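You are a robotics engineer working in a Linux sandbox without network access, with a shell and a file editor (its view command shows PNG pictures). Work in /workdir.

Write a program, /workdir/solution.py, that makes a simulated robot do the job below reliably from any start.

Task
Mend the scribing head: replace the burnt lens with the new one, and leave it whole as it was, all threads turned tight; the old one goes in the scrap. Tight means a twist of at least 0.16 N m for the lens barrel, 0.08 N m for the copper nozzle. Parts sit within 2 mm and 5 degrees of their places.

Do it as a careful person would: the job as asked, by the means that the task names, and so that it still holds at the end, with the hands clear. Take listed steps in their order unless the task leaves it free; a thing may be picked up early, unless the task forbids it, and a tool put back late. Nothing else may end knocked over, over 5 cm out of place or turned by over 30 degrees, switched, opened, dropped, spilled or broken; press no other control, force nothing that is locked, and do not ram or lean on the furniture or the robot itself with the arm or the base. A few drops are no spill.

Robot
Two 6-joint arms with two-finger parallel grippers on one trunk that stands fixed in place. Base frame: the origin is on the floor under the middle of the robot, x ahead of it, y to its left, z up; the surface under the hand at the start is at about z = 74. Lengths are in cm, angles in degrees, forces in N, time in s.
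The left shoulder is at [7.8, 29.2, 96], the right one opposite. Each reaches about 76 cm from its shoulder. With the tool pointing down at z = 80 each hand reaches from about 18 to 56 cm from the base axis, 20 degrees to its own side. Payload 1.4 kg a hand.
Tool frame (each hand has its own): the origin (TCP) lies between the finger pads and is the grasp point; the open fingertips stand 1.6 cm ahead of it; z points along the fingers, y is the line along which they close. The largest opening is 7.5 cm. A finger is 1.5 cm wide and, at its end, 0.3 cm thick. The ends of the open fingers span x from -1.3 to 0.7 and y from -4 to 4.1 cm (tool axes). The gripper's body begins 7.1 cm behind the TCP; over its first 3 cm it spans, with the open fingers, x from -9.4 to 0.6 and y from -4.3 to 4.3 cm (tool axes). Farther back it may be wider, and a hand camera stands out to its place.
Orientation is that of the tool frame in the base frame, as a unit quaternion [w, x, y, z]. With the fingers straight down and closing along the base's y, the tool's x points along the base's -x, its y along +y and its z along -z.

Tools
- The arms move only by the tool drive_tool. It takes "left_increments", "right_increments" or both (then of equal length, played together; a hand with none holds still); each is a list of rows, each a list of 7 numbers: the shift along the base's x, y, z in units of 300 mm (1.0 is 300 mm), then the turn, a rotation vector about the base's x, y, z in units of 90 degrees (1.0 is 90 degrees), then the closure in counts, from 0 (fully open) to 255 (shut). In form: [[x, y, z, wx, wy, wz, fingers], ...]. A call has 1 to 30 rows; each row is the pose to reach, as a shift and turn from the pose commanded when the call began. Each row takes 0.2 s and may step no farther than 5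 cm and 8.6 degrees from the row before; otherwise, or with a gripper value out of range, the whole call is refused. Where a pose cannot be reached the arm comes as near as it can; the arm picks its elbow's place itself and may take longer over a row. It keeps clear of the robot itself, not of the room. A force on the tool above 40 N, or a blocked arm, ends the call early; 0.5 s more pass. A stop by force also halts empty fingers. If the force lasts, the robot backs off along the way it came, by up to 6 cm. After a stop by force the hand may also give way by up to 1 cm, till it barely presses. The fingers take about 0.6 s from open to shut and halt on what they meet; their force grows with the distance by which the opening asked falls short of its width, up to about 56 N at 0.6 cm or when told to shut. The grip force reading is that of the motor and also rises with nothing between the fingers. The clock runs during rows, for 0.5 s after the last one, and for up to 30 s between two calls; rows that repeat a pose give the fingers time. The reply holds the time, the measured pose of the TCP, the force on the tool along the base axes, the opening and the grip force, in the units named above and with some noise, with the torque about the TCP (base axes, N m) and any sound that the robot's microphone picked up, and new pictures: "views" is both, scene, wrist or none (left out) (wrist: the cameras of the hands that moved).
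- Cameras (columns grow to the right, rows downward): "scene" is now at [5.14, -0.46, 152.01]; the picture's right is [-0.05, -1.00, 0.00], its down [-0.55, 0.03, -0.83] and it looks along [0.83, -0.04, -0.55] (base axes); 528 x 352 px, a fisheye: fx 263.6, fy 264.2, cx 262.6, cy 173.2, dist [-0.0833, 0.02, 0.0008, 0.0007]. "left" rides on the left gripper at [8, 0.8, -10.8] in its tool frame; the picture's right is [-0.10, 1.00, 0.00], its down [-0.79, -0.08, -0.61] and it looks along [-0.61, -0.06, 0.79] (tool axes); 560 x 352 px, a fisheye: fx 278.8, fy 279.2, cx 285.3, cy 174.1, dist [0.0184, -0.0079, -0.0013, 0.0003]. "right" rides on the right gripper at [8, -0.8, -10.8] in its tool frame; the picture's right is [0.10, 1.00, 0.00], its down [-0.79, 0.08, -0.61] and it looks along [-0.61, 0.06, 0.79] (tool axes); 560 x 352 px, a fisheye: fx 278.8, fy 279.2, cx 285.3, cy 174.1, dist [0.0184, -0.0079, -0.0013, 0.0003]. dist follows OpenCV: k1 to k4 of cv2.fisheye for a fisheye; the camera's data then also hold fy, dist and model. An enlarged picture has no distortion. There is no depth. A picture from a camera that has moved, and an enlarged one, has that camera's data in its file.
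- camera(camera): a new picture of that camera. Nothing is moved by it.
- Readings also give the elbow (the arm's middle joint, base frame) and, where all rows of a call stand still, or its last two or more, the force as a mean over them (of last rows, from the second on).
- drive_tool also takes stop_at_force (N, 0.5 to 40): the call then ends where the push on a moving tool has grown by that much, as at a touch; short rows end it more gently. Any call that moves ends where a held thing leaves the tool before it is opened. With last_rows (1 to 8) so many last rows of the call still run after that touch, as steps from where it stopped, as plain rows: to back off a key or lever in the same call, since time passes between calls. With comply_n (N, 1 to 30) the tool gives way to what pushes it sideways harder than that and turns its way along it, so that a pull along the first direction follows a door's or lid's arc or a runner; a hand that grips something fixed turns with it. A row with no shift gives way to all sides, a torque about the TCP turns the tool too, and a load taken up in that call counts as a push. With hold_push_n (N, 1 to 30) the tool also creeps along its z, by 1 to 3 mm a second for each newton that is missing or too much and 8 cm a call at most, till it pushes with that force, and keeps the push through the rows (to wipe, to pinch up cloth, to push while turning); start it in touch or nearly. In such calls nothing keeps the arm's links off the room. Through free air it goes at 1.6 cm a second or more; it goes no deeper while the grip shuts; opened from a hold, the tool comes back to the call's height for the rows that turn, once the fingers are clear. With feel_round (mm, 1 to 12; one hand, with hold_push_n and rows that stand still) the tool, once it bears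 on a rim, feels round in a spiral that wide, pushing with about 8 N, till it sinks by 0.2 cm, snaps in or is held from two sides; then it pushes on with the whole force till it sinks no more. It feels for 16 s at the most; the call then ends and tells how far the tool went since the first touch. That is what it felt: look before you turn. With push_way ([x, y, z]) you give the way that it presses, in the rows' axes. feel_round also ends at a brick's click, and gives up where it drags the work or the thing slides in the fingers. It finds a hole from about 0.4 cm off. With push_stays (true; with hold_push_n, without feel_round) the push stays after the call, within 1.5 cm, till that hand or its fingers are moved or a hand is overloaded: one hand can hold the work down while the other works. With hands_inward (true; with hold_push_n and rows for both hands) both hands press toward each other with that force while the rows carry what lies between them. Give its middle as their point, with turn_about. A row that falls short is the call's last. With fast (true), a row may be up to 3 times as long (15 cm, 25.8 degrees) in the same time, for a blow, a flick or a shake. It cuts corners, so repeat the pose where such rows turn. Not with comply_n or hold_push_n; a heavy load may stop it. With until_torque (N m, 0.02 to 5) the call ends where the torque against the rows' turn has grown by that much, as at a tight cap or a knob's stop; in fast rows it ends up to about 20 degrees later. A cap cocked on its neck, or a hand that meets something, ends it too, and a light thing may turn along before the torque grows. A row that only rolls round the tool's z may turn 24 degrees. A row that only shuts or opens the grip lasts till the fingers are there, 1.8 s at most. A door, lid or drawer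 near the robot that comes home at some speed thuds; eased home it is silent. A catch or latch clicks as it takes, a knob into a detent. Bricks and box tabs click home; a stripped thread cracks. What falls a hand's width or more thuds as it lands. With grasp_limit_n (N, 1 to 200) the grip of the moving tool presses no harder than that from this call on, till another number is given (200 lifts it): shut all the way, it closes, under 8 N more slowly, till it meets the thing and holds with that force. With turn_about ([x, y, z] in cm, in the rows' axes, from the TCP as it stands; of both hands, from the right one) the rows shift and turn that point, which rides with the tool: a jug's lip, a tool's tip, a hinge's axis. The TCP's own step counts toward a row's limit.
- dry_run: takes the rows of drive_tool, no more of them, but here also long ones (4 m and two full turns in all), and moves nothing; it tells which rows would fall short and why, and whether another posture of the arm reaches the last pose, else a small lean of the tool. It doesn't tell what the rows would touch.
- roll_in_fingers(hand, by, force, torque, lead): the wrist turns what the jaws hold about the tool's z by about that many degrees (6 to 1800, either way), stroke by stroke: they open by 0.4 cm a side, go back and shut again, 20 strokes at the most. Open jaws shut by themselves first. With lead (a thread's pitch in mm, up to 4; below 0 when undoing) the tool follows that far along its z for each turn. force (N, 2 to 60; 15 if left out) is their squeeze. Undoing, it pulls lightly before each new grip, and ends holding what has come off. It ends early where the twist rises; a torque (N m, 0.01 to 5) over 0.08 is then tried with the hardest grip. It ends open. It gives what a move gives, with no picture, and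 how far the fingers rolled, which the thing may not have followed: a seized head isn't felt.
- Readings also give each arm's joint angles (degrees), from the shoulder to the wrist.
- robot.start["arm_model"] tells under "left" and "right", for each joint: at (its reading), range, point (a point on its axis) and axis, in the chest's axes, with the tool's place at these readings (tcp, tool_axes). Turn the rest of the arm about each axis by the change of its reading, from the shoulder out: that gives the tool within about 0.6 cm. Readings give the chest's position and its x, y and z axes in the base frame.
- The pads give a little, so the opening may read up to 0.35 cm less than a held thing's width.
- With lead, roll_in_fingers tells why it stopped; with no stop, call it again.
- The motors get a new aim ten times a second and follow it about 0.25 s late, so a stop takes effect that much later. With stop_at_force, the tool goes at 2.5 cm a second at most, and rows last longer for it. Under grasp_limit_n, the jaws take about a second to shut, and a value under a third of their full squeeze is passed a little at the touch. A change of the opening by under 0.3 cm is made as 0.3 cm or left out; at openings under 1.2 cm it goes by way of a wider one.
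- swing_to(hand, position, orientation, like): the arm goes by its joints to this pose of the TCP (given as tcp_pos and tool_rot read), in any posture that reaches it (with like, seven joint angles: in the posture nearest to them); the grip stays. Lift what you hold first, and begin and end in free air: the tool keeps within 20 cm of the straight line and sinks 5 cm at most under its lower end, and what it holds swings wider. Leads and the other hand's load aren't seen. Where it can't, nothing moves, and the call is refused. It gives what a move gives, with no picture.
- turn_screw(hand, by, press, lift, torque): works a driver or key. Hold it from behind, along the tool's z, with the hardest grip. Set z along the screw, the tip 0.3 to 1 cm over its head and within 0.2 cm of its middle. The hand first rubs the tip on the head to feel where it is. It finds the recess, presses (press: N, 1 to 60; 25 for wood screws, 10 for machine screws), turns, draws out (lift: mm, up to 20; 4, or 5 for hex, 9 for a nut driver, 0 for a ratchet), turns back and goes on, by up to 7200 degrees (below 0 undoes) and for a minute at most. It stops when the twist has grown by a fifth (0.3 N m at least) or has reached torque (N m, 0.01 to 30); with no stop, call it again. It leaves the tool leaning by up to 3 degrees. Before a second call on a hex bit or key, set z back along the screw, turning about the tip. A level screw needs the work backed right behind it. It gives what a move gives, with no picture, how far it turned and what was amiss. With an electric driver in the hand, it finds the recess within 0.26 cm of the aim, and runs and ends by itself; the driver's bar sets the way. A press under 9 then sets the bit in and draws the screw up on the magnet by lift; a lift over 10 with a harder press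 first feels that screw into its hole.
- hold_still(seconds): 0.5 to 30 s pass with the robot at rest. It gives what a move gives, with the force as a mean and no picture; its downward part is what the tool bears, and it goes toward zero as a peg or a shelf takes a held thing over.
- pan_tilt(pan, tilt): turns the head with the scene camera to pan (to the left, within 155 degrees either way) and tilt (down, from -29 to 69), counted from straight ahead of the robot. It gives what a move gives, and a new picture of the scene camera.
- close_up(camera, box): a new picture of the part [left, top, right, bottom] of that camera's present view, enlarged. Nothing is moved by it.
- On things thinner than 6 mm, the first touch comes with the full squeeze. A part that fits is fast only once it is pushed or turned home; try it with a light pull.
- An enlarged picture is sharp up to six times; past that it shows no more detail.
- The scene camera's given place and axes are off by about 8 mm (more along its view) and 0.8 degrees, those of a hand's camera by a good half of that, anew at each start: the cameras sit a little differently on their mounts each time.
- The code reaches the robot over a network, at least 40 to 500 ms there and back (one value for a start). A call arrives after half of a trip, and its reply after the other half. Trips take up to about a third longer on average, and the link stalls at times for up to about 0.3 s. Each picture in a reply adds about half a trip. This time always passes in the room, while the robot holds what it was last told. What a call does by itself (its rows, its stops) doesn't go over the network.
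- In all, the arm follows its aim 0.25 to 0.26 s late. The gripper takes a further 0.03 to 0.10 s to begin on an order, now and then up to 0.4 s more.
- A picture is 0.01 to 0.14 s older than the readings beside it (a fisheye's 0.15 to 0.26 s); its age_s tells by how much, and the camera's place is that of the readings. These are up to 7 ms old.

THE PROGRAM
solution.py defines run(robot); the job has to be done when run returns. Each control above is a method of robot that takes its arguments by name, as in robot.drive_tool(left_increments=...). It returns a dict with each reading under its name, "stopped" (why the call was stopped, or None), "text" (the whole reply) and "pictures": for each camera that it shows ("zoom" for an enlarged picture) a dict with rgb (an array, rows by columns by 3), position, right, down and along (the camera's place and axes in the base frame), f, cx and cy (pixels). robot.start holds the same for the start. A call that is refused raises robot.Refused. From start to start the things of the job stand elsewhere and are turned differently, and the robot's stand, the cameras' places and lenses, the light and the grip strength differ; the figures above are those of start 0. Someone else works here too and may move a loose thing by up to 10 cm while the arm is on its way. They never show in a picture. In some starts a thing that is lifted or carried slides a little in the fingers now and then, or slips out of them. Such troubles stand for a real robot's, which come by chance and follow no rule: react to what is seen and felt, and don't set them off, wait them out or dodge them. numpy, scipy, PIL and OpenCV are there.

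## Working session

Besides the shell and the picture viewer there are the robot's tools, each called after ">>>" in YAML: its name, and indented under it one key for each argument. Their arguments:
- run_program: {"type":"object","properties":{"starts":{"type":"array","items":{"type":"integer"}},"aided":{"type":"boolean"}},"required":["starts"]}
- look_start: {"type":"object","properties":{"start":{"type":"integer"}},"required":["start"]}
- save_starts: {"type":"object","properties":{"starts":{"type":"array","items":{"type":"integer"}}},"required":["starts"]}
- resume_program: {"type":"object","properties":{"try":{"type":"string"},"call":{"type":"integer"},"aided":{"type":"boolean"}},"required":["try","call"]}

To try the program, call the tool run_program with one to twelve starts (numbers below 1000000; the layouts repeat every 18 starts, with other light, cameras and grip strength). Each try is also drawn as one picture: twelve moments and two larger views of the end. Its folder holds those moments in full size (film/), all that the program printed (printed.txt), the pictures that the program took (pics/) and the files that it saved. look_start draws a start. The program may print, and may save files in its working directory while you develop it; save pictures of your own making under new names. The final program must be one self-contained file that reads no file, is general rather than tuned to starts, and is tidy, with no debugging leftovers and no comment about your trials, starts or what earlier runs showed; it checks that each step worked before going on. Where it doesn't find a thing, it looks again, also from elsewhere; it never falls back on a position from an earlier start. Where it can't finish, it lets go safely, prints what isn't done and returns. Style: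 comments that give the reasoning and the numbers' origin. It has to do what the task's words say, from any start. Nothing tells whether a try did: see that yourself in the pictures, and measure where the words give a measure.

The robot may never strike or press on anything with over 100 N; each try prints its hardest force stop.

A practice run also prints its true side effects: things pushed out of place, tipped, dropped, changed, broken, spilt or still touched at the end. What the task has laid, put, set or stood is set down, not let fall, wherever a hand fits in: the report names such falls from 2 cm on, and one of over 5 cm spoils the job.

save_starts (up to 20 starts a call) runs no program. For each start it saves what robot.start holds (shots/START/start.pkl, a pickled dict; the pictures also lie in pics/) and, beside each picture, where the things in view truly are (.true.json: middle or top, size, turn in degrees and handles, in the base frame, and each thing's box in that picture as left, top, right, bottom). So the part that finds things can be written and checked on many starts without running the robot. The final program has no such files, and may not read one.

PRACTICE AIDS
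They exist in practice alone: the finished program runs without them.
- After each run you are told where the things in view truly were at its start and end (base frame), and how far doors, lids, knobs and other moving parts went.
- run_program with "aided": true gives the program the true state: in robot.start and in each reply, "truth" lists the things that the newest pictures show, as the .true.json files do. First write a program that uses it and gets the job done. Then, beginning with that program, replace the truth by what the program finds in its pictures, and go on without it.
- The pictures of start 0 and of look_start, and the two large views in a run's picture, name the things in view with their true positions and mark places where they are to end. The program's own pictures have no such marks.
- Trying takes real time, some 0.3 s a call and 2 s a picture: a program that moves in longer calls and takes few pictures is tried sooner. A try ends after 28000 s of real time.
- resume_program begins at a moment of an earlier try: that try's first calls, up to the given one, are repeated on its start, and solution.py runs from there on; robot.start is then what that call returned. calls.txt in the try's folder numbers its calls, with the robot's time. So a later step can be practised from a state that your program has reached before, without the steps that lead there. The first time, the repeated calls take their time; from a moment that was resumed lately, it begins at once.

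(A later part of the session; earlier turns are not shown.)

View /workdir/pics/m.png

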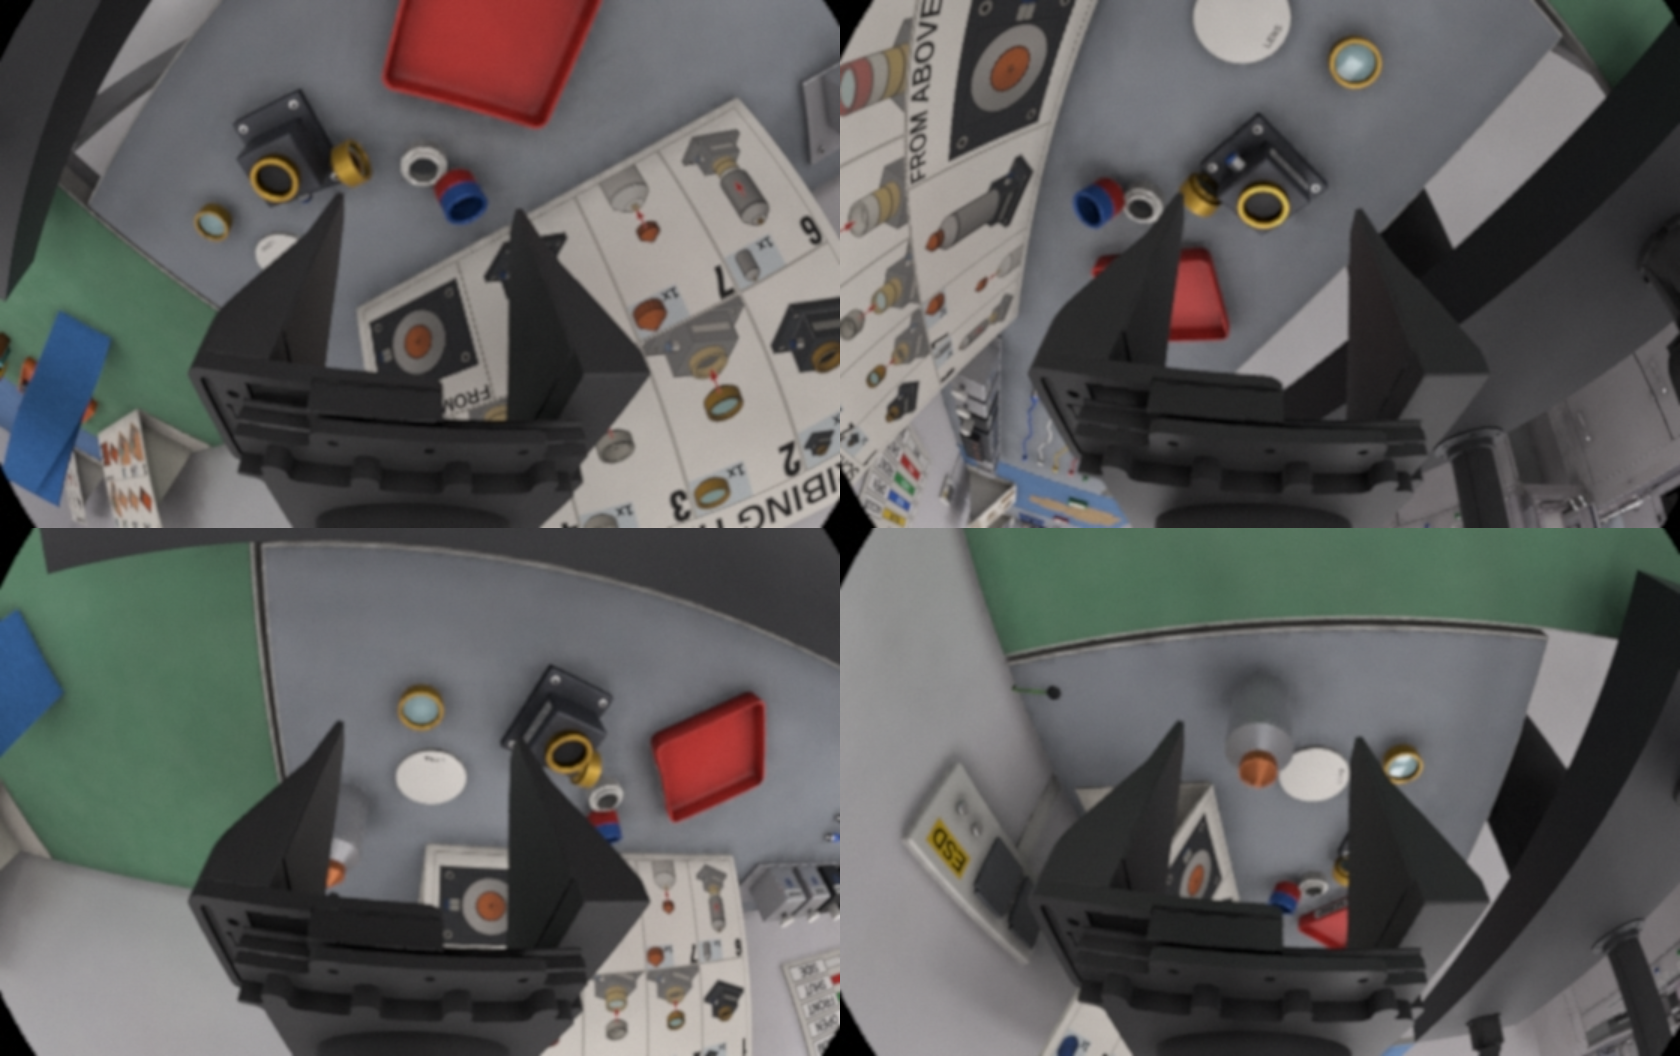

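```bash
cd /workdir; wc -l src/*.py; cat src/h_hands.py src/j_job.py src/z_run.py
```

```text
   143 src/a_geometry.py
   236 src/b_view.py
   474 src/c_parts.py
   277 src/d_arm.py
    67 src/e_bench.py
    99 src/f_plan.py
   218 src/g_place.py
   324 src/h_hands.py
    89 src/i_wrench.py
   217 src/j_job.py
     2 src/z_run.py
  2146 total
# ---------------------------------------------------------------- gripping and carrying

LEANS = {15: 0.0, 24: 0.6, 6: 0.8, 32: 1.5, -6: 2.0, 39: 2.5, 45: 3.0}     # and their cost; at 15 the TCP is under the wrist
ANY_LEAN = {lean: abs(wrap(lean - 15)) / 40 for lean in np.arange(-180, 180, 7.5)}       # against a fallen part's axis
LIFT = 1.5              # parts are carried this far above what they come off


class Handler(Workplace):
    """Takes parts from place to place. A goal is the head, the tray, or an arm: that stands for bare
    bench where this arm can take the part up again."""

    @staticmethod
    def standoff(thing, height):
        """How far the hand backs off from a grip at this height to have its fingertips clear of the thing."""
        return thing.height - height + 3.2

    def expect(self, thing, reach):
        """Look at a thing, and count it as lost if it is not there."""
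        if not self.see(thing, reach):
            if thing is not self.head:
                self.things.remove(thing)
            raise Trouble(f"the {thing.name} is not where or as it was")

    @staticmethod
    def opening(thing, width):
        """How wide the fingers are as they come round a thing. Fallen parts mostly lie close to others."""
        return min(OPEN, width + (1.6 if thing.toppled else 2.6))

    def reach_for(self, thing, height, width, choose):
        """Bring the open fingers round a thing at this height, with the hold and heading that `choose`
        gives for its place. It is looked at from above and again between the fingers: it may have been moved."""
        arm, back = self.arm, self.standoff(thing, height)
        arm.open_to(self.opening(thing, width))
        for _ in range(5):
            (hold, heading), planned = choose(), thing.T
            self.travel(backed(held_at(planned, hold, heading), back))
            self.expect(thing, 2.5)
            if apart(thing.T, planned) < (1.0 if thing.toppled else 2.5):
                grip, planned = held_at(thing.T, hold, heading), thing.T
                stopped = arm.follow(line(arm.aim, backed(grip, back)) + line(backed(grip, back), grip, 1.5))
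                if not stopped and self.see(thing, 0.8) and apart(thing.T, planned) < 0.8:
                    arm.settle(held_at(thing.T, hold, heading), 0.13)
                    return hold, heading
                arm.move(backed(arm.aim, back), 2)
        raise Trouble(f"the fingers can't be brought round the {thing.name}")

    def let_go(self, thing, height, width):
        self.arm.open_to(min(OPEN, width + 1.8))
        self.arm.move(backed(self.arm.aim, self.standoff(thing, height)), 2)

    def see_load(self, view):
        """Measure how the part lies in the fingers now, since it may have slid."""
        part = self.arm.load
        if not (self.fit(view, part, 0.4, FREE) or self.fit(view, part, 1.5, FREE)):
            return False
        part.hold = inv(self.arm.T) @ part.T
        return True

    # -- planning

    def places(self, part, goal):
        """Poses at which a part could be put, with their costs."""
        if goal is self.head:
            return [(0.0, goal.place(part))]
        if goal is self.tray:
            # 2 cm off its middle, the opening fingers still clear its walls.
            return [(0.2 * norm(xy), goal.T @ pose([*xy, TRAY_FLOOR])) for xy in itertools.product((-2, 0, 2), repeat=2)]
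        # On bare bench, handy for the arms, and with room for the hand beside each other thing.
        xy = self.head.T[:2, 3] + np.mgrid[-28:29:2, -28:29:2].reshape(2, -1).T
        room = self.bench.at(self.bench.room, xy)
        costs = np.where(room > 3.2, 0.4 * np.maximum(0, 5.5 - room), np.inf)
        costs += 0.08 * np.linalg.norm(xy - self.head.T[:2, 3], axis=1)
        for arm in {self.arm, goal}:
            costs += 0.2 * np.maximum(0, np.abs(np.linalg.norm(xy - arm.shoulder[:2], axis=1) - 36) - 9)
        for thing in self.things:
            if thing is self.head or not thing.holds(part) or thing.seat(part) > 0:
                free = thing.distance(np.c_[xy, np.full(len(xy), BENCH + 0.5)]) > 4.5
                # Beyond 50 cm from the shoulder the hand leans, and needs the room before the thing too.
                way = thing.centre[:2] - goal.shoulder[:2]
                spots = thing.centre[:2] - np.outer([0, 0.5, 1], unit(way) * max(0, norm(way) - 50))
                costs += np.where(free, 0.35 * np.maximum(0, 13 - np.linalg.norm(xy[:, None] - spots, axis=2).min(1)), np.inf)
        places = [(costs[i], standing(xy[i])) for i in np.argsort(costs)[:24:2] if np.isfinite(costs[i])]
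        return places + self.halfway_places(part, places[::2]) if part.toppled and len(part.rings) < 2 else places

    def halfway_places(self, part, places):
        """One grip turns a part over by about a right angle. If that won't stand it up, it is first laid
        on its side, in such a way that the next grip will; at worst it is only moved to where there is room."""
        planner, back = self.planner(self.opening(part, part.width), but=[part]), self.standoff(part, part.grip_height)
        lying = pose(UP * part.width / 2, rot([0, 90, 0])) @ spin(0, -part.height / 2)
        options = {}
        for (index, (cost, place)), hold in itertools.product(enumerate(places), map(part.holding, (-45, 45, 60))):
            cost += planner.best(place, part.eased(hold, place), back, LIFT)[0]
            for turn in range(0, 360, 45) if np.isfinite(cost) else ():
                total = 8 + cost + planner.best(place @ spin(turn) @ lying, hold, back, LIFT)[0]
                options[index, turn] = min(total, options.get((index, turn), np.inf))
        inverted = [(50 + cost, place @ spin(0, part.height) @ pose(R=rot([180, 0, 0]))) for cost, place in places if part.rings]
        return [(cost, places[index][1] @ spin(turn) @ lying) for (index, turn), cost in options.items()] + inverted

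    def rise(self, part, goal):
        """From how high a part is lowered to its place."""
        return LIFT + (part.depth if goal is self.head else TRAY_H - TRAY_FLOOR if goal is self.tray else 0.5)

    def best_place(self, part, hold, goal, places=None):
        """The cost, pose and heading of the best way to put a part down with this hold."""
        planner, best = self.planner(part.width + 1.8, but=(part, goal)), (np.inf, None, None)
        back = self.standoff(part, part.grip_height)
        for cost, place in sorted(places or self.places(part, goal), key=lambda each: each[0]):
            if cost < best[0]:
                more, heading = planner.best(place, part.eased(hold, place), back, self.rise(part, goal))
                best = (cost + more, place, heading) if cost + more < best[0] else best
        return best

    def owner(self, part):
        """The thing on the bench that a part belongs to."""
        return next(thing for thing in self.things if thing.holds(part))

    def best_grip(self, part, goal):
        """The cost, hold (on the thing that the part belongs to) and heading of the best grip on a part
        that also suits where it is to go."""
        owner, places = self.owner(part), self.places(part, goal)
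        back = self.standoff(owner, owner.seat(part) + part.grip_height)
        planner, best = self.planner(self.opening(part, part.width), but=[owner]), (np.inf, None, None)
        for lean, cost in sorted((ANY_LEAN if part.toppled else LEANS).items(), key=lambda each: each[1]):
            hold = part.holding(lean) @ spin(0, -owner.seat(part))
            more, heading = planner.best(owner.T, hold, back, self.rise(part, owner))
            # From a flatter hand the camera can't line a part up with its seat.
            if cost + more < best[0] and (lean < 35 or goal is not self.head):
                cost += more + self.best_place(part, part.holding(lean), goal, places)[0]
                best = (cost, hold, heading) if cost < best[0] else best
        return best

    def best_carry(self, part, goal):
        """The cost, arm and goal: with the arm at work if it can, else with the other; failing that, only as
        far as a handier place."""
        working = self.arm
        nearest = goal if goal in self.arms else min(self.arms, key=lambda arm: arm.distance(goal.T[:3, 3]))
        options = [(0, working, goal), (4, self.idle, goal)] + [(4, working, nearest), (8, self.idle, nearest)] * (nearest is not goal)
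        best = (np.inf, working, goal)
        for cost, arm, target in options:
            if cost < best[0]:
                self.arm = arm      # on trial
                cost += self.best_grip(part, target)[0]
                best = (cost, arm, target) if cost < best[0] else best
        self.arm = working
        return best

    def nested(self, part, height):
        """Whether another ring lies on a part's axis at this height."""
        return any(other.distance(apply(part.T, UP * height)) < 0 for other in self.things
                   if isinstance(other, Pile) and other is not part)

    # -- doing

    def pick(self, part, goal):
        """Take a part off the head, a pile or the bench."""
        arm, owner = self.arm, self.owner(part)

        def choose():
            cost, hold, heading = self.best_grip(part, goal)
            if np.isinf(cost):
                raise Trouble(f"the {part.name} is out of reach")
            return hold, heading

        self.reach_for(owner, owner.seat(part) + part.grip_height, part.width, choose)
        part.T = owner.T @ spin(0, owner.seat(part))
        if not arm.squeeze(part.grip_force, part.width):
            raise Trouble(f"the fingers did not shut on the {part.name}")
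        start, rest = arm.aim, owner is self.head or owner.seat(part) > 0
        if rest:
            owner.give(part)
        else:
            self.things.remove(owner)
        arm.load, part.hold = part, inv(arm.T) @ part.T
        if rest:
            arm.move(lifted(start, 1.0), 0.4)
            if self.came_along(owner, part):
                arm.move(start, 0.4)
                owner.take(part)
                self.let_go(owner, owner.seat(part) + part.grip_height, part.width)
                if part is self.head.barrel:
                    self.head.thread.undone -= 360
                raise Trouble(f"the {owner.name} came along with the {part.name}")
        elif part.toppled and self.nested(part, -0.5):
            start = pose(2 * SPIGOT * part.T[:3, 2]) @ start
            arm.move(start, 0.4)
        arm.move(lifted(start, self.rise(part, owner)), 0.8)

    def came_along(self, owner, part):
        """With a part lifted by a centimetre: whether what it stood on has risen with it."""
        view, before = self.look(owner, part), owner.T
        self.see_load(view)
        risen = self.fit(view, owner, 1.2, FREE) and owner.T[2, 3] > before[2, 3] + 0.5
        owner.T = before
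        return risen

    def set_down(self, part, goal):
        """Stand the held part in the tray or on the bench."""
        arm = self.arm
        for _ in range(4):
            _, place, heading = self.best_place(part, part.hold, goal)
            if place is None:
                raise Trouble(f"there is no place to set the {part.name} down")
            self.travel(held_at(lifted(place, self.rise(part, goal)), part.eased(part.hold, place), heading))
            view = self.look(part, margin=2.5)
            self.see_load(view)
            if goal is self.tray:
                planned = goal.T
                if not self.see(goal, 2.5):
                    self.seek(goal)
                elif norm((goal.T - planned)[:3, 3]) < 3:
                    place = goal.T @ inv(planned) @ place
                    break
            else:
                # Since the bench was mapped, something may have been moved to this very place.
                ground = apply(standing(place[:2, 3]), np.vstack([arc("dark", radius, 0.4, 16)[:, :3] for radius in (1, 2, 3)]))
                view = view.covered(part.solids(part.T))
                if sum(view.values(view.coloured(colour), ground).sum() for colour in HUES) < 5:
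                    break
                self.bench.occupy(place[:2, 3])
        else:
            raise Trouble(f"no free place for the {part.name} is to be seen")
        # Down till it bears: the force reading's noise is 1.5 N. A tilted ring bears sooner, by 0.02 cm a degree.
        hold = part.eased(part.hold, place)
        level = lifted(place, 0.02 * angle_between(hold[:3, 2], part.hold[:3, 2]))
        for height in (0.7, -0.25, -0.55, -0.85):
            arm.move(held_at(lifted(level, height), hold, heading), 1.0 if height > 0 else 0.3, rest=1 + (height < 0))
            if arm.force[2] > 4 and height < 0:
                break
        part.T, part.floor = place, BENCH + TRAY_FLOOR * (goal is self.tray)
        part.toppled = tilt_of(place) > 45
        self.things.append(part)
        self.let_go(part, part.grip_height, part.width)
        self.expect(part, 1.0)

    def see_head(self, view):
        return self.fit(view, self.head, 0.6) or self.fit(view, self.head, 2.5, yaws=range(-12, 13, 6))

    def off_seat(self, part):
        """Look at the held part over the head. Its shift from its seat, or None if either is not seen."""
        view = self.look(self.head, part)
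        return (part.T - self.head.place(part))[:3, 3] if self.see_load(view) and self.see_head(view) else None

    def check_head(self, view):
        """Whether the head carries just what it is thought to. Notes whether the topmost part is askew."""
        head = self.head
        if not self.see_head(view):
            return False
        if head.top:
            # The base alone tells where the part belongs.
            self.fit(view.covered(head.top.solids(head.place(head.top))), head, 0.3)
            part = head.barrel or Pile(head.rings[-1:])
            part.T = head.place(part)
            if not self.fit(view, part, 0.6, FREE):
                return False
            shift = (part.T - head.place(part))[:3, 3]
            head.askew = max(norm(shift[:2]), abs(shift[2])) > 0.25 or tilt_of(part.T) > 4
            return norm(shift) < 0.8
        return True

    def put_on(self, part):
        """Put the held part on the head: line it up just above by sight, lower it, and see that it sits."""
        arm, head = self.arm, self.head

        def above(height):
            return held_at(lifted(head.place(part), height), part.hold, heading)

        for _ in range(4):
            _, place, heading = self.best_place(part, part.hold, head)
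            if place is None:
                raise Trouble("the head is out of reach")
            self.travel(above(self.rise(part, head)))
            if self.off_seat(part) is None:
                self.seek(head)
            elif norm((head.place(part) - place)[:3, 3]) < 3:
                break
        else:
            raise Trouble(f"the {part.name} and the head can't be seen together")
        for _ in range(4):
            arm.move(above(part.depth + 0.3), 0.6)
            for _ in range(4):
                off = self.off_seat(part)
                if off is None or norm(off[:2]) < 0.1:
                    break
                arm.move(nudge(arm.aim, 0.7 * gap(above(part.depth + 0.3), arm.T)))
            start, drop = arm.aim, arm.T[2, 3] - above(0)[2, 3]
            for height in np.arange(part.depth - 0.7, 0.5, -2.2):
                arm.move(lifted(start, height - drop), 0.5)
                if arm.lag[2] > 0.4:
                    break
            else:
                arm.move(lifted(start, -0.2 - drop), 0.2, rest=2)
                off = self.off_seat(part)
                if off is not None and off[2] < 0.17 and norm(off[:2]) < 0.25:
                    break
            arm.move(start, 0.5)
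        else:
            raise Trouble(f"the {part.name} won't go on to its seat")
        head.take(part)
        self.let_go(part, part.grip_height, part.width)
        if not self.check_head(self.look(head)) or head.askew:
            raise Trouble(f"the {part.name} does not seem to sit right")

    def make_room(self, part):
        """The hand can't get at a part: set aside the nearest thing that may be in its way."""
        owner = self.owner(part)
        for thing in sorted(self.things, key=lambda thing: norm(thing.centre - owner.centre)):
            if thing not in (self.head, self.tray, owner) and norm(thing.centre - owner.centre) < 18:
                self.bench.occupy(thing.centre[:2])
                if np.isfinite(self.best_carry(thing, self.arm)[0]):
                    return self.carry(thing, self.arm)
        raise Trouble(f"the {part.name} is out of reach")

    def carry(self, part, goal):
        cost, arm, goal = self.best_carry(part, goal)
        if np.isinf(cost):
            return self.make_room(part)
        self.use(arm)
        self.pick(part, goal)
        if goal is self.head:
            self.put_on(part)
        else:
            self.set_down(part, goal)


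# ---------------------------------------------------------------- the job

class Job(Handler):
    """Each step is chosen from where the parts are known to be. So after any trouble it is enough to
    empty the hand and see anew where they are."""

    WHOLE = [NEW, *ABOVE_LENS]

    def __init__(self, robot):
        super().__init__(robot)
        self.barrel = Barrel()
        self.head, self.tray = Head([BURNT, *ABOVE_LENS], self.barrel), Tray()
        self.unsure = False     # whether the head has to be inspected
        self.mishap = None      # where the hand was at the last trouble

    # -- knowing where things are

    def survey(self):
        """Find the head and map the bench round it, then the other things, and learn the nearer arm's errors."""
        def side_views():
            for arm in self.arms:
                self.arm = arm
                self.stand_back(inward=65)
                view = arm.glance()
                self.stand_back()
                yield view

        for arm in self.arms:
            self.arm = arm
            self.stand_back()
        self.overview = View(self.robot.pan_tilt(pan=0, tilt=62)["pictures"]["scene"])
        first, second = itertools.tee(self.scene_views())
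        if not self.scan(itertools.chain(first, side_views()), [self.head]):
            raise Trouble("the head is nowhere to be seen")
        self.bench = Bench(self.overview, self.head)
        self.scan(second, self.missing())
        self.arm = min(self.arms, key=lambda arm: arm.distance(self.head.T[:3, 3]))

    def missing(self):
        """The things whose place is not known. Rings come as all the piles that they might form, the tallest first."""
        piles = {(lens, *ABOVE_LENS)[low:high] for lens in (BURNT, NEW) for low, high in itertools.combinations(range(5), 2)}
        things = [self.tray, self.barrel, *map(Pile, sorted(piles, key=lambda rings: (-len(rings), rings)))]
        return [thing for thing in things if not any(known.holds(thing) for known in self.things)]

    def find_missing(self):
        if self.scan(self.all_views(self.mishap), self.missing(), self.mishap):
            return
        if not any(thing.toppled for thing in self.things):
            self.fallen = True
            raise Trouble(f"the {self.missing()[-1].name} is nowhere to be seen")
        self.tidy()     # it may lie under one of the others

    def tidy(self):
        """Stand up the handiest of the fallen parts that have no other on them."""
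        def cost(part):
            return self.nested(part, part.height + 0.7), self.best_carry(part, self.arm)[0]

        part = min((thing for thing in self.things if thing.toppled), key=cost)
        was = part.centre
        self.carry(part, self.arm)
        if part.toppled and tilt_of(part.T) > 135:
            self.bench.occupy(was[:2])      # so that it is not carried to and fro
            raise Trouble(f"the {part.name} is still upside down")

    def inspect(self):
        """See what is on the head: a part that was lost may have landed there, or one may have been knocked off."""
        head = self.head
        rings, barrel = head.rings, head.barrel
        lost = [thing.rings for thing in self.missing() if thing.rings and (thing.rings[0] in ABOVE_LENS) == bool(rings)]
        self.barrel.toppled &= self.barrel in self.things
        states = [(rings, self.barrel)] * (self.barrel not in self.things)
        states += [(rings + more, None) for more in lost] + [(rings[:count], None) for count in range(len(rings), -1, -1)]
        for side in (0.5, 0.2, 0.8):
            head.barrel = self.barrel       # the picture has to hold the tallest that the head may be
            self.face(head, side=side)
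            view = self.look(head, margin=1.5)
            for head.rings, head.barrel in states:
                if self.check_head(view):
                    self.unsure = False
                    return
            head.rings, head.barrel = rings, barrel
            self.seek(head)
        raise Trouble("the head can't be seen clearly")

    # -- the threads

    def wrench(self, thread, sense):
        self.use(min(self.arms, key=lambda arm: arm.distance(self.head.T[:3, 3]) - 6 * (arm is self.arm)))
        return Wrench(self, thread, sense)

    def unscrew(self):
        """Breaking the thread loose takes 0.25 N m, turning it on 0.05. It is turned 70 degrees beyond its end."""
        thread = self.head.thread
        wrench = self.wrench(thread, 1)
        for strokes in range(20):
            wrench.grip()
            if not strokes:
                wrench.stroke(30, 18, 5)
            wrench.stroke(THREAD + 70 - thread.undone, 11)
            last = thread.undone > THREAD + 50
            wrench.release(wrench.middle if last else wrench.ends[0])
            if last and thread.undone > THREAD + 30:
                return wrench.leave()
        raise Trouble("the barrel does not come loose")

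    def tighten(self, thread):
        """Run a thread down by count, and feel for its seat over the last 50 degrees."""
        head, wrench = self.head, self.wrench(thread, -1)
        for _ in range(20):
            wrench.grip()
            if thread.undone > 51:
                wrench.stroke(thread.undone - 50, 11, until_torque=0.35)
            tight = wrench.room > 1 and wrench.twist()
            wrench.release(wrench.middle if tight else wrench.ends[0])
            if tight and thread.undone > 200:
                # That far from home, the barrel has jammed: it has to come off and go on anew.
                head.askew = True
                return wrench.leave()
            if tight and abs(head.dragged) > 12:
                # The whole head is turned back as it stood, with its weight off the bench, and tried again.
                wrench.grip()
                wrench.stroke(head.dragged, -3, 5)
                wrench.release(wrench.middle)
            elif tight:
                thread.tight = True
                return wrench.leave()
            elif thread.undone < -720:
                break
        raise Trouble(f"the {thread.name} does not come tight")

    # -- the order of work

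    def scrapped(self):
        return self.tray in self.things and any(
            BURNT in thing.rings and np.abs(apply(inv(self.tray.T), thing.T[:3, 3])[:2]).max() < TRAY_HALF - 1
            for thing in self.things)

    def undone(self):
        head = self.head
        return [words for words, done in (
            ("the new lens is not in the head", NEW in head.rings),
            ("the head is not whole", head.rings == self.WHOLE and head.barrel and not head.askew),
            ("the threads are not tight", head.thread.tight and head.nozzle.tight),
            ("the burnt lens has not been seen in the scrap", self.scrapped())) if not done]

    def step(self):
        """Do the next thing that is to be done."""
        arm, head = self.arm, self.head
        right = next((level for level, ring in enumerate(head.rings) if ring != self.WHOLE[level]), len(head.rings))
        if not self.bench:
            self.survey()
        elif arm.load:
            self.set_down(arm.load, arm)
        elif arm is not self.calibrated:
            self.calibrate(head)
        elif self.unsure:
            self.withdraw()
            self.inspect()
        elif self.missing():
            self.find_missing()
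        elif any(thing.toppled for thing in self.things):
            self.tidy()
        elif head.barrel and (head.askew or right < len(self.WHOLE)):
            head.thread.tight = False
            if head.thread.undone < THREAD:
                self.unscrew()
            else:
                self.unsure = head.askew
                self.carry(self.barrel, arm)
        elif head.askew:
            self.unsure = True
            self.carry(Pile(head.rings[-1:]), arm)
        elif right < len(head.rings):
            # The rings are lifted off the burnt lens only on the bench. There it slides aside if they
            # rub on it, while in the collar it would be tipped out.
            self.carry(Pile(head.rings[right:]), arm)
        elif right < len(self.WHOLE):
            rings = self.owner(Pile([self.WHOLE[right]])).rings
            self.carry(Pile(rings[rings.index(self.WHOLE[right]):]), head)
        elif not head.barrel:
            head.thread.undone = THREAD
            self.carry(self.barrel, head)
        elif not (head.thread.tight and head.nozzle.tight):
            self.tighten(head.nozzle if head.thread.tight else head.thread)
        else:
            self.carry(Pile([BURNT]), self.tray)

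    def leave(self):
        """Set down what may still be held, at worst right where the hand is, and take the hand away."""
        arm, troubles = self.arm, (Trouble, self.robot.Refused)
        with contextlib.suppress(*troubles):
            if arm.load:
                self.set_down(arm.load, arm)
        with contextlib.suppress(*troubles):
            if arm.load:
                arm.move(lifted(arm.aim, BENCH - 0.5 - (arm.T @ arm.load.hold)[2, 3]), 0.4, stop_at_force=10)
        for act in (self.withdraw, self.stand_back):
            with contextlib.suppress(*troubles):
                act()

    def work(self):
        # Without trouble the job takes a dozen steps; a pile that has fallen apart adds some thirty.
        troubles = 0
        for _ in range(80):
            if not self.undone() or troubles == 16:
                break
            try:
                self.step()
            except (Trouble, self.robot.Refused) as trouble:
                print(f"Trouble: {trouble}.")
                troubles += 1
                self.unsure, self.mishap = True, self.arm.T[:3, 3]
                self.fallen |= isinstance(trouble, Slip)
        self.leave()
        print("Not finished: " + "; ".join(self.undone()) + "." if self.undone() else "The head is mended.")


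def run(robot):
    Job(robot).work()
```

```bash
cd /workdir; cat src/g_place.py src/e_bench.py src/f_plan.py
```

```text
# ---------------------------------------------------------------- finding things and going to them

class Workplace:
    """The two arms, the things that stand on the bench, and the means to see and reach them."""

    def __init__(self, robot):
        self.robot = robot
        self.arms = [Arm(robot, side) for side in ("left", "right")]
        self.calibrated = None  # the arm by whose idea the things' places are given
        self.things = []        # those on the bench whose place is known
        self.head = self.tray = None
        self.bench = self.overview = None
        self.fallen = False     # whether parts may lie in any attitude

    # -- moving

    @property
    def idle(self):
        return self.arms[self.arm is self.arms[0]]

    def use(self, arm):
        """Go on with this arm. Each has its own errors, and so its own idea of where things are."""
        if arm is not self.arm:
            self.stand_back()
            self.arm = arm
            self.calibrate(self.head)

    def planner(self, opening, but=(), load=None):
        return Planner(self.arm, self.bench, [thing for thing in self.things if thing not in but], opening, load)

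    def travel(self, goal):
        arm = self.arm
        stopped = arm.follow(self.planner(arm.opening, load=arm.load).route(goal, 2.0 if arm.load else 3.0))
        if stopped:
            raise Trouble(f"the hand was {stopped}")

    def withdraw(self):
        """Open the fingers and take them straight up, over the height of the whole head."""
        arm = self.arm
        arm.open_to(min(OPEN, max(arm.opening, Barrel.width) + 1.2))
        way = line(arm.aim, lifted(arm.aim, max(0, BENCH + 17.5 - arm.aim[2, 3])))
        way = list(itertools.compress(way, np.minimum.accumulate(arm.solve(way)[1]) > 0.5))
        if way:
            arm.follow(way)

    def stand_back(self, inward=0):
        """Take the hand up and out to its side, where it hides nothing from the scene camera."""
        arm = self.arm
        side = np.sign(arm.shoulder[1])
        goal = tool_pose([*(arm.shoulder + 24 * rot(UP * 20 * side)[:, 0])[:2], 101], (20 - inward) * side)
        if self.bench:
            self.travel(goal)
        else:
            arm.move(goal, 4)

    def face(self, head, lean=15, side=0.5):
        """Bring the camera before the head. `side`, from 0 to 1, chooses among the headings within reach."""
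        for hold in (holding(17, lean, 7), holding(15, lean + 12, 9), holding(13, lean + 24, 11)):
            headings, costs = self.planner(OPEN).costs(head.T, hold)
            if (costs < 3).any():
                heading = np.percentile(headings[costs < 3], 10 + 80 * side, method="nearest")
                return self.travel(held_at(head.T, hold, heading))
        raise Trouble("the head is out of reach")

    # -- looking

    def look(self, *things, margin=0.3):
        """An enlarged picture of these things from the hand."""
        if self.arm.load:
            self.arm.load.T = self.arm.T @ self.arm.load.hold
        points = np.vstack([solid for thing in things for solid in thing.solids(thing.T)])
        return self.arm.look(np.vstack([points + margin * step for step in (*np.eye(3), *-np.eye(3))]))

    def shaded(self, view, thing):
        """The view with all that stands before this thing as covers."""
        def distance(thing):
            return norm(apply(thing.T, UP * thing.height) - view.eye)

        others = [other for other in (*self.things, self.arm.load) if other and other is not self.tray
                  and not other.holds(thing) and distance(other) < distance(thing)]
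        return view.covered([solid for other in others for solid in other.solids(other.T)])

    def fit(self, view, thing, reach, slack=STANDING, yaws=(0,)):
        """Fit a thing within `reach` of its pose, and keep the new pose if it is there."""
        view = self.shaded(view, thing)
        guess = thing.guess(view, thing.T, reach, yaws)
        if thing.toppled and thing is not self.arm.load:
            fit = refine(view, thing.visible, guess, TOPPLED, 0.4)
            if reach > 2:       # a clear view from above: another attitude may turn out to suit it much better
                fit.score += 5
                fit = weigh_rivals(view, thing, fit, thing.sure)
        else:
            prior = thing.T if slack is FREE else standing(guess[:2, 3], yaw_of(guess), thing.floor)
            fit = refine(view, thing.visible, guess, slack, 0.3, prior)
        there = fit.share > thing.seen and thing.genuine(view, fit.T)
        if there:
            thing.T = fit.T
        return there

    def see(self, thing, reach):
        yaws = (0, -6, 6, -12, 12) if len(thing.yaws) > 1 else (0,)
        return self.fit(self.look(thing, margin=reach), thing, reach, yaws=yaws)

    def spot(self, view, thing, near):
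        """Seek a thing all over a view, and list it among the bench's things if it is found."""
        others = [other for other in self.things if other is not thing]
        from_hand = view.eye[2] < BENCH + 55
        thing.toppled, fits = self.fallen and thing not in (self.head, self.tray), []
        for mark in marks(view, thing):
            # From afar a drawing is not to be told from a part that stands before it.
            end = mark if from_hand else view.onto(view.pix(mark), BENCH)[0]
            if (near is not None and norm((mark - near)[:2]) > 35) or (self.bench and self.bench.printed(view.eye, end)):
                continue
            if thing.toppled and from_hand:
                # In one attitude or another, a ring would pass for the collar or the nozzle.
                if any(other.distance(np.linspace(view.eye, mark, 100)).min() < -0.5 for other in others):
                    continue
                close = self.arm.look(cuboid(pose(mark), *[thing.height / 2 + 2.5] * 2, 0, 0))
                fit = fit_fallen(close, thing, mark)
                # Hidden edges are left out there, so what counts is that enough are found, and not on a known thing.
                if fit.share > 0.68 and fit.score > 30:
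                    centre = apply(fit.T, UP * thing.height / 2)
                    if all(other.distance(centre) > 0.1 for other in others) and not self.bench.printed(view.eye, centre):
                        fits.append(fit)
            elif all(other is self.tray or norm((mark - other.centre)[:2]) > 2.5 for other in others):
                fit = fit_standing(view, thing, mark)
                fits += [fit] * (fit.share > thing.sure)
        if fits:
            thing.T, thing.floor = max(fits, key=lambda fit: fit.share).T, BENCH
            self.things = [*others, thing]
        return bool(fits)

    def scan(self, views, things, near=None):
        """Seek these things in these views. Of piles that have a ring in common, the first to be found
        counts. Whether none is left to be found."""
        wanted = list(things)
        for view in views:
            for thing in things:
                if thing in wanted and self.spot(view, thing, near):
                    wanted = [other for other in wanted if not thing.holds(other)]
            if not wanted:
                return True
        return False

    def scene_views(self):
        """Enlarged, overlapping pictures of the bench from the scene camera, the middle ones first."""
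        for y in (-21, 21, -60, 60):
            view = enlarge(self.robot, "scene", self.overview, cuboid(standing((46, y)), 28, 32, 0, 0), 0)
            view.T = pose([*self.bench.shift, 0]) @ view.T if self.bench else view.T
            view.covers = [cuboid(pose([SHELF[0] - 6, 0, 0]), 5, SHELF[1], SHELF[2] - 1, SHELF[2] - 1)]
            yield view

    def views_round(self, point):
        """From the empty hand, on up to three sides of a point."""
        hold = holding(17, 5, 8)
        headings, costs = self.planner(self.arm.opening).costs(standing(point), hold)
        headings = headings[np.isfinite(costs)]
        for heading in np.unique(np.percentile(headings, [50, 10, 90], method="nearest")) if len(headings) else ():
            self.travel(held_at(standing(point), hold, heading))
            yield self.arm.glance()

    def all_views(self, near):
        """From where the hand is, from round the point where a thing was lost, from the scene camera,
        and from round each known thing. A hand that is carrying something stays where it is."""
        yield self.arm.glance()
        if self.arm.load:
            yield from self.scene_views()
            return
        if near is not None:
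            yield from self.views_round(near)
        self.stand_back()
        yield from self.scene_views()
        for thing in self.things:
            yield from self.views_round(thing.centre)

    def seek(self, thing):
        """The head or the tray is not where it was."""
        if not self.scan(self.all_views(thing.T[:3, 3]), [thing], thing.T[:3, 3]):
            raise Trouble(f"the {thing.name} is nowhere to be seen")

    def calibrate(self, head):
        """Look at the head from several sides, to learn by how much this arm's readings are off."""
        arm, before = self.arm, head.T
        arm.open_to(OPEN)
        first = stand = 100 * len(arm.sightings)
        wanted = [(15, 0.5), (15, 1), (15, 0), (0, 0.5)]        # lean and side
        for _ in range(8):
            self.face(head, *wanted[0])
            if not arm.mount_error.any():
                arm.find_fingers()
            # At first the camera may point 6 degrees off and lie 2 cm beside its place.
            reach = 2.0 if len(wanted) < 4 else 4.5
            view = self.look(head, margin=reach / 2)
            guess = head.guess(view, head.T, reach, range(-8, 9, 4))
            fit = refine(view, head.visible, guess, [2, 2, 2, 5, 5, 5], 0.4)
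            if fit.share < 0.75:
                self.seek(head)
                stand += 1
                continue
            stand += int(len(wanted) < 3 and norm(fit.T[:2, 3] - head.T[:2, 3]) > 1)
            seen = arm.learn(view, fit, stand)
            head.T = standing(seen[:2, 3], yaw_of(seen))
            wanted.pop(0)
            if not wanted:
                break
        else:
            raise Trouble("the head can't be seen clearly from the hand")
        self.calibrated = arm
        # The scene camera errs alike for all things, unless it was the head that has been moved.
        shift = (head.T - before)[:2, 3]
        if stand == first and norm(shift) < 4:
            self.bench.shift += shift
            for thing in self.things:
                if thing is not head:
                    thing.T = pose([*shift, 0]) @ thing.T


# ---------------------------------------------------------------- the bench

class Bench:
    """What the scene camera shows of the bench itself: where it is bare, and where the leaflet stands."""

    CELL, CORNER, SHAPE = 0.5, np.array([10.0, -65.0]), (160, 260)      # a map of all that the arms reach
    LEAFLET = np.array([14.5, 21.0, 28.7])      # a tilted A3 sheet: how far it leans back, half its width, its height

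    def __init__(self, view, head):
        self.shift = np.zeros(2)        # from the scene camera's idea of a place to the arm's
        cells = np.moveaxis(np.indices(self.SHAPE), 0, -1) * self.CELL + self.CORNER
        uv = view.pix(np.c_[cells.reshape(-1, 2), np.full(cells[..., 0].size, BENCH)]).reshape(cells.shape)
        top = cv2.remap(cv2.GaussianBlur(view.image, (0, 0), 0.6), np.float32(uv), None, cv2.INTER_LINEAR)
        around = np.abs(np.linalg.norm(cells - head.T[:2, 3], axis=-1) - 8) < 2
        top = top / np.median(top[around], axis=0)
        light = top.mean(-1)
        tint = np.ptp(cv2.GaussianBlur(top / light[..., None], (0, 0), 1.5), axis=-1)
        self.leaflet = self.find_leaflet(top[..., 0], (tint < 0.08) & (light > 0.65) & (light < 1.2), head)
        # Bare bench has the tint of the grey round the head and no edges. The floor is much alike, but it
        # is not joined to what lies beside or behind the head.
        even = (tint < 0.04) & (np.hypot(*np.gradient(light)) < 0.04) & (np.abs(light - 1) < 0.3)
        regions, _ = ndimage.label(ndimage.binary_opening(even, iterations=3))
        behind = (cells - head.T[:2, 3]) @ (head.T[:2, 3] if self.leaflet is None else self.leaflet[:2, 0]) > 0
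        bare = np.isin(regions, regions[around & behind]) & (regions > 0)
        self.room = ndimage.distance_transform_edt(bare) * self.CELL

    def occupy(self, xy):
        """Something has turned up here."""
        cells = np.moveaxis(np.indices(self.SHAPE), 0, -1) * self.CELL + self.CORNER
        self.room = np.minimum(self.room, np.linalg.norm(cells + self.shift - xy, axis=-1) - 5)

    def at(self, image, xy):
        cells = (np.asarray(xy)[..., :2] - self.shift - self.CORNER) / self.CELL
        return ndimage.map_coordinates(np.float32(image), np.moveaxis(cells, -1, 0), order=1)

    def find_leaflet(self, light, grey, head):
        """Its foot is a long straight step from grey bench to cream paper, somewhere behind the head.
        The pose's x points behind it."""
        best, best_score = None, 0.15
        grid = np.moveaxis(np.mgrid[3:40:self.CELL, -55:55], 0, -1)
        for yaw in range(-76, 77, 2):
            turn = rot(UP * yaw)[:2, :2]
            points = head.T[:2, 3] + grid @ turn.T
            step = self.at(light, points + 0.5 * turn[:, 0]) - self.at(light, points - 0.5 * turn[:, 0])
            step = np.clip(step, 0, 0.6) * (0.3 + 0.7 * self.at(grey, points - 2 * turn[:, 0]))
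            score = ndimage.uniform_filter1d(step, int(2 * self.LEAFLET[1]), axis=1, mode="constant")
            if score.max() > best_score:
                best, best_score = standing(points.reshape(-1, 2)[score.argmax()], yaw), score.max()
        return best

    def in_leaflet(self, points):
        return apply(inv(self.leaflet), points - [*self.shift, 0])

    def printed(self, eye, point):
        """Whether the line of sight to this point runs into the leaflet: what seems to be there is a drawing."""
        if self.leaflet is None:
            return False
        return bool((self.leaflet_gap(np.linspace(eye, point, 200)) < 0.01).any())

    def leaflet_gap(self, points):
        """About how far these points are from the leaflet and the space under it."""
        if self.leaflet is None:
            return np.full(len(points), np.inf)
        (x, y, z), (back, half, height) = self.in_leaflet(points).T, self.LEAFLET
        return np.max([(z * back - x * height) / np.hypot(back, height), np.abs(y) - half - 2, z - height], axis=0)


# ---------------------------------------------------------------- keeping clear

SHELF = np.array([17.3, 45.0, 86.3])    # the robot's own shelf as dry_run shows it: front, half width, top
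HEADINGS = np.arange(-104, 105, 8)      # from the bearing of a place; the wrist rolls 118 degrees either way


def hand_cloud(opening, load=None):
    """Balls (x, y, z, radius) that fill the hand, the camera's line of sight and the load, in the tool frame."""
    points = np.vstack([(2 * solid[:, None] + solid).reshape(-1, 3) / 3 for solid in finger_solids(opening)])
    points = points[np.unique(np.round(points / 1.5), axis=0, return_index=True)[1]]
    if load:
        points = np.vstack([points, *load.solids(load.hold)])
    camera = [(8.9, 0, -12, 2.2), (4.5, 0, -13, 2), (6, 0, -8, 0.5), (4, 0, -5, 0.5)]
    return np.vstack([np.c_[points, np.zeros(len(points))], camera, [(-4.3, 0, z, 4.5) for z in (-13, -18, -23)]])


class Planner:
    """Finds poses and ways for one hand that are within reach and clear of these things."""

    def __init__(self, arm, bench, things, opening, load=None):
        self.arm, self.bench, self.things, self.cloud = arm, bench, things, hand_cloud(opening, load)

    def clearance(self, poses):
        poses = np.array(poses)
        points = (self.cloud[:, :3] @ poses[:, :3, :3].transpose(0, 2, 1) + poses[:, None, :3, 3]).reshape(-1, 3)
        # The fingertips have to come close to the bench, so it counts as 1.5 cm farther off. The leaflet counts
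        # as that much nearer, since only the scene camera has placed it. The post is the arm's own root.
        gaps = [points[:, 2] - BENCH + 1.5, self.bench.leaflet_gap(points) - 1.5, box_gap(points, SHELF),
                post_gap(points - self.arm.shoulder, 7, -30, 30), *(thing.distance(points) for thing in self.things)]
        return (np.min(gaps, axis=0).reshape(len(poses), -1) - self.cloud[:, 3]).min(1)

    def room(self, poses):
        """Degrees left to the joints' ends. The wrist's motors stand out by 7.5 cm, and a centimetre
        between them and the leaflet counts as 3 degrees."""
        angles, room = self.arm.solve(poses)
        wrist = self.arm.chain(angles)[1][:, 3:5].reshape(-1, 3)
        return np.minimum(room, 3 * (self.bench.leaflet_gap(wrist).reshape(-1, 2).min(1) - 7.5))

    def costs(self, place, hold, back=0.0, rise=0.0):
        """For each heading, how awkward it is to have this hold on a part at `place`, to back off from
        there and to lift it. Returns the headings and their costs, infinite where it can't be done."""
        headings = self.arm.bearing(place[:3, 3]) + HEADINGS
        grips = np.array([held_at(place, hold, heading) for heading in headings])
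        # A part on its side can be taken from two opposite headings only, and nothing from below.
        skew = np.abs(wrap(np.array([heading_of(T) for T in grips]) - headings))
        costs = np.where((skew < 15) & (grips[:, 2, 2] < -0.4), np.abs(HEADINGS) / 150 + skew / 10, np.inf)
        for measure, least, ample, weight in ((self.clearance, 0.4, 2, 2), (self.room, 3, 15, 1 / 8)):
            left = np.isfinite(costs)
            if left.any():
                value = measure([*grips[left], *backed(grips[left], back), *lifted(grips[left], rise)]).reshape(3, -1).min(0)
                costs[left] += np.where(value > least, weight * np.maximum(0, ample - value), np.inf)
        return headings, costs

    def best(self, *arguments):
        headings, costs = self.costs(*arguments)
        return costs.min(), headings[costs.argmin()]

    def swing(self, A, B, step):
        """A straight way on which the hand turns about the vertical in the sense that its wrist allows."""
        def heading(T):
            bearing = self.arm.bearing(T[:3, 3])
            return bearing + wrap(heading_of(T) - bearing)

        turn = heading(B) - heading(A)
        rest = gap(pose(B[:3, 3], rot(-UP * turn) @ B[:3, :3]), A)
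        count = int(np.ceil(max(1, norm(rest[:3]) / step, (abs(turn) + norm(rest[3:])) / 8)))
        return [nudge(nudge(A, rest * share), np.r_[0, 0, 0, UP * turn * share]) for share in np.arange(1, count + 1) / count]

    def route(self, goal, step):
        """Poses from where the hand is to the goal: straight, or else the shortest of many ways by two corners."""
        start = self.arm.aim
        need = min(1.5, *self.clearance([start, goal])) - 0.15

        def passable(poses):
            return self.clearance(poses).min() > need and self.room(poses).min() > 0.5

        straight = self.swing(start, goal, step)
        if passable(straight):
            return straight
        asides = [np.zeros(3)] + [radius * rot(UP * angle)[:, 0] for radius in (5, 11) for angle in range(0, 360, 45)]
        ways = []
        for rise in (0, 2.5, 5, 8, 11, 15):
            corners = []
            for end in (start, goal):
                level = min(start[2, 3], goal[2, 3]) + rise
                options = [pose(aside) @ lifted(end, max(0, level - end[2, 3])) for aside in asides]
                legs = [nudge(end, gap(corner, end) * share) for corner in options for share in (0.25, 0.5, 0.75, 1)]
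                good = (self.clearance(legs) > need) & (self.room(legs) > 0.5)
                corners.append([corner for corner, free in zip(options, good.reshape(-1, 4).all(1)) if free])
            for A, B in itertools.product(*corners):
                places = np.array([start, A, B, goal])[:, :3, 3]
                ways.append((np.linalg.norm(np.diff(places, axis=0), axis=1).sum(), A, B))
        for _, A, B in sorted(ways, key=lambda way: way[0]):
            if passable(self.swing(A, B, 3)):
                # The hand trails its command by a row or so: a pause at the corners keeps it from cutting them.
                return [*line(start, A, step), A, *self.swing(A, B, step), B, *line(B, goal, step)]
        raise Trouble("no clear way for the hand")
```

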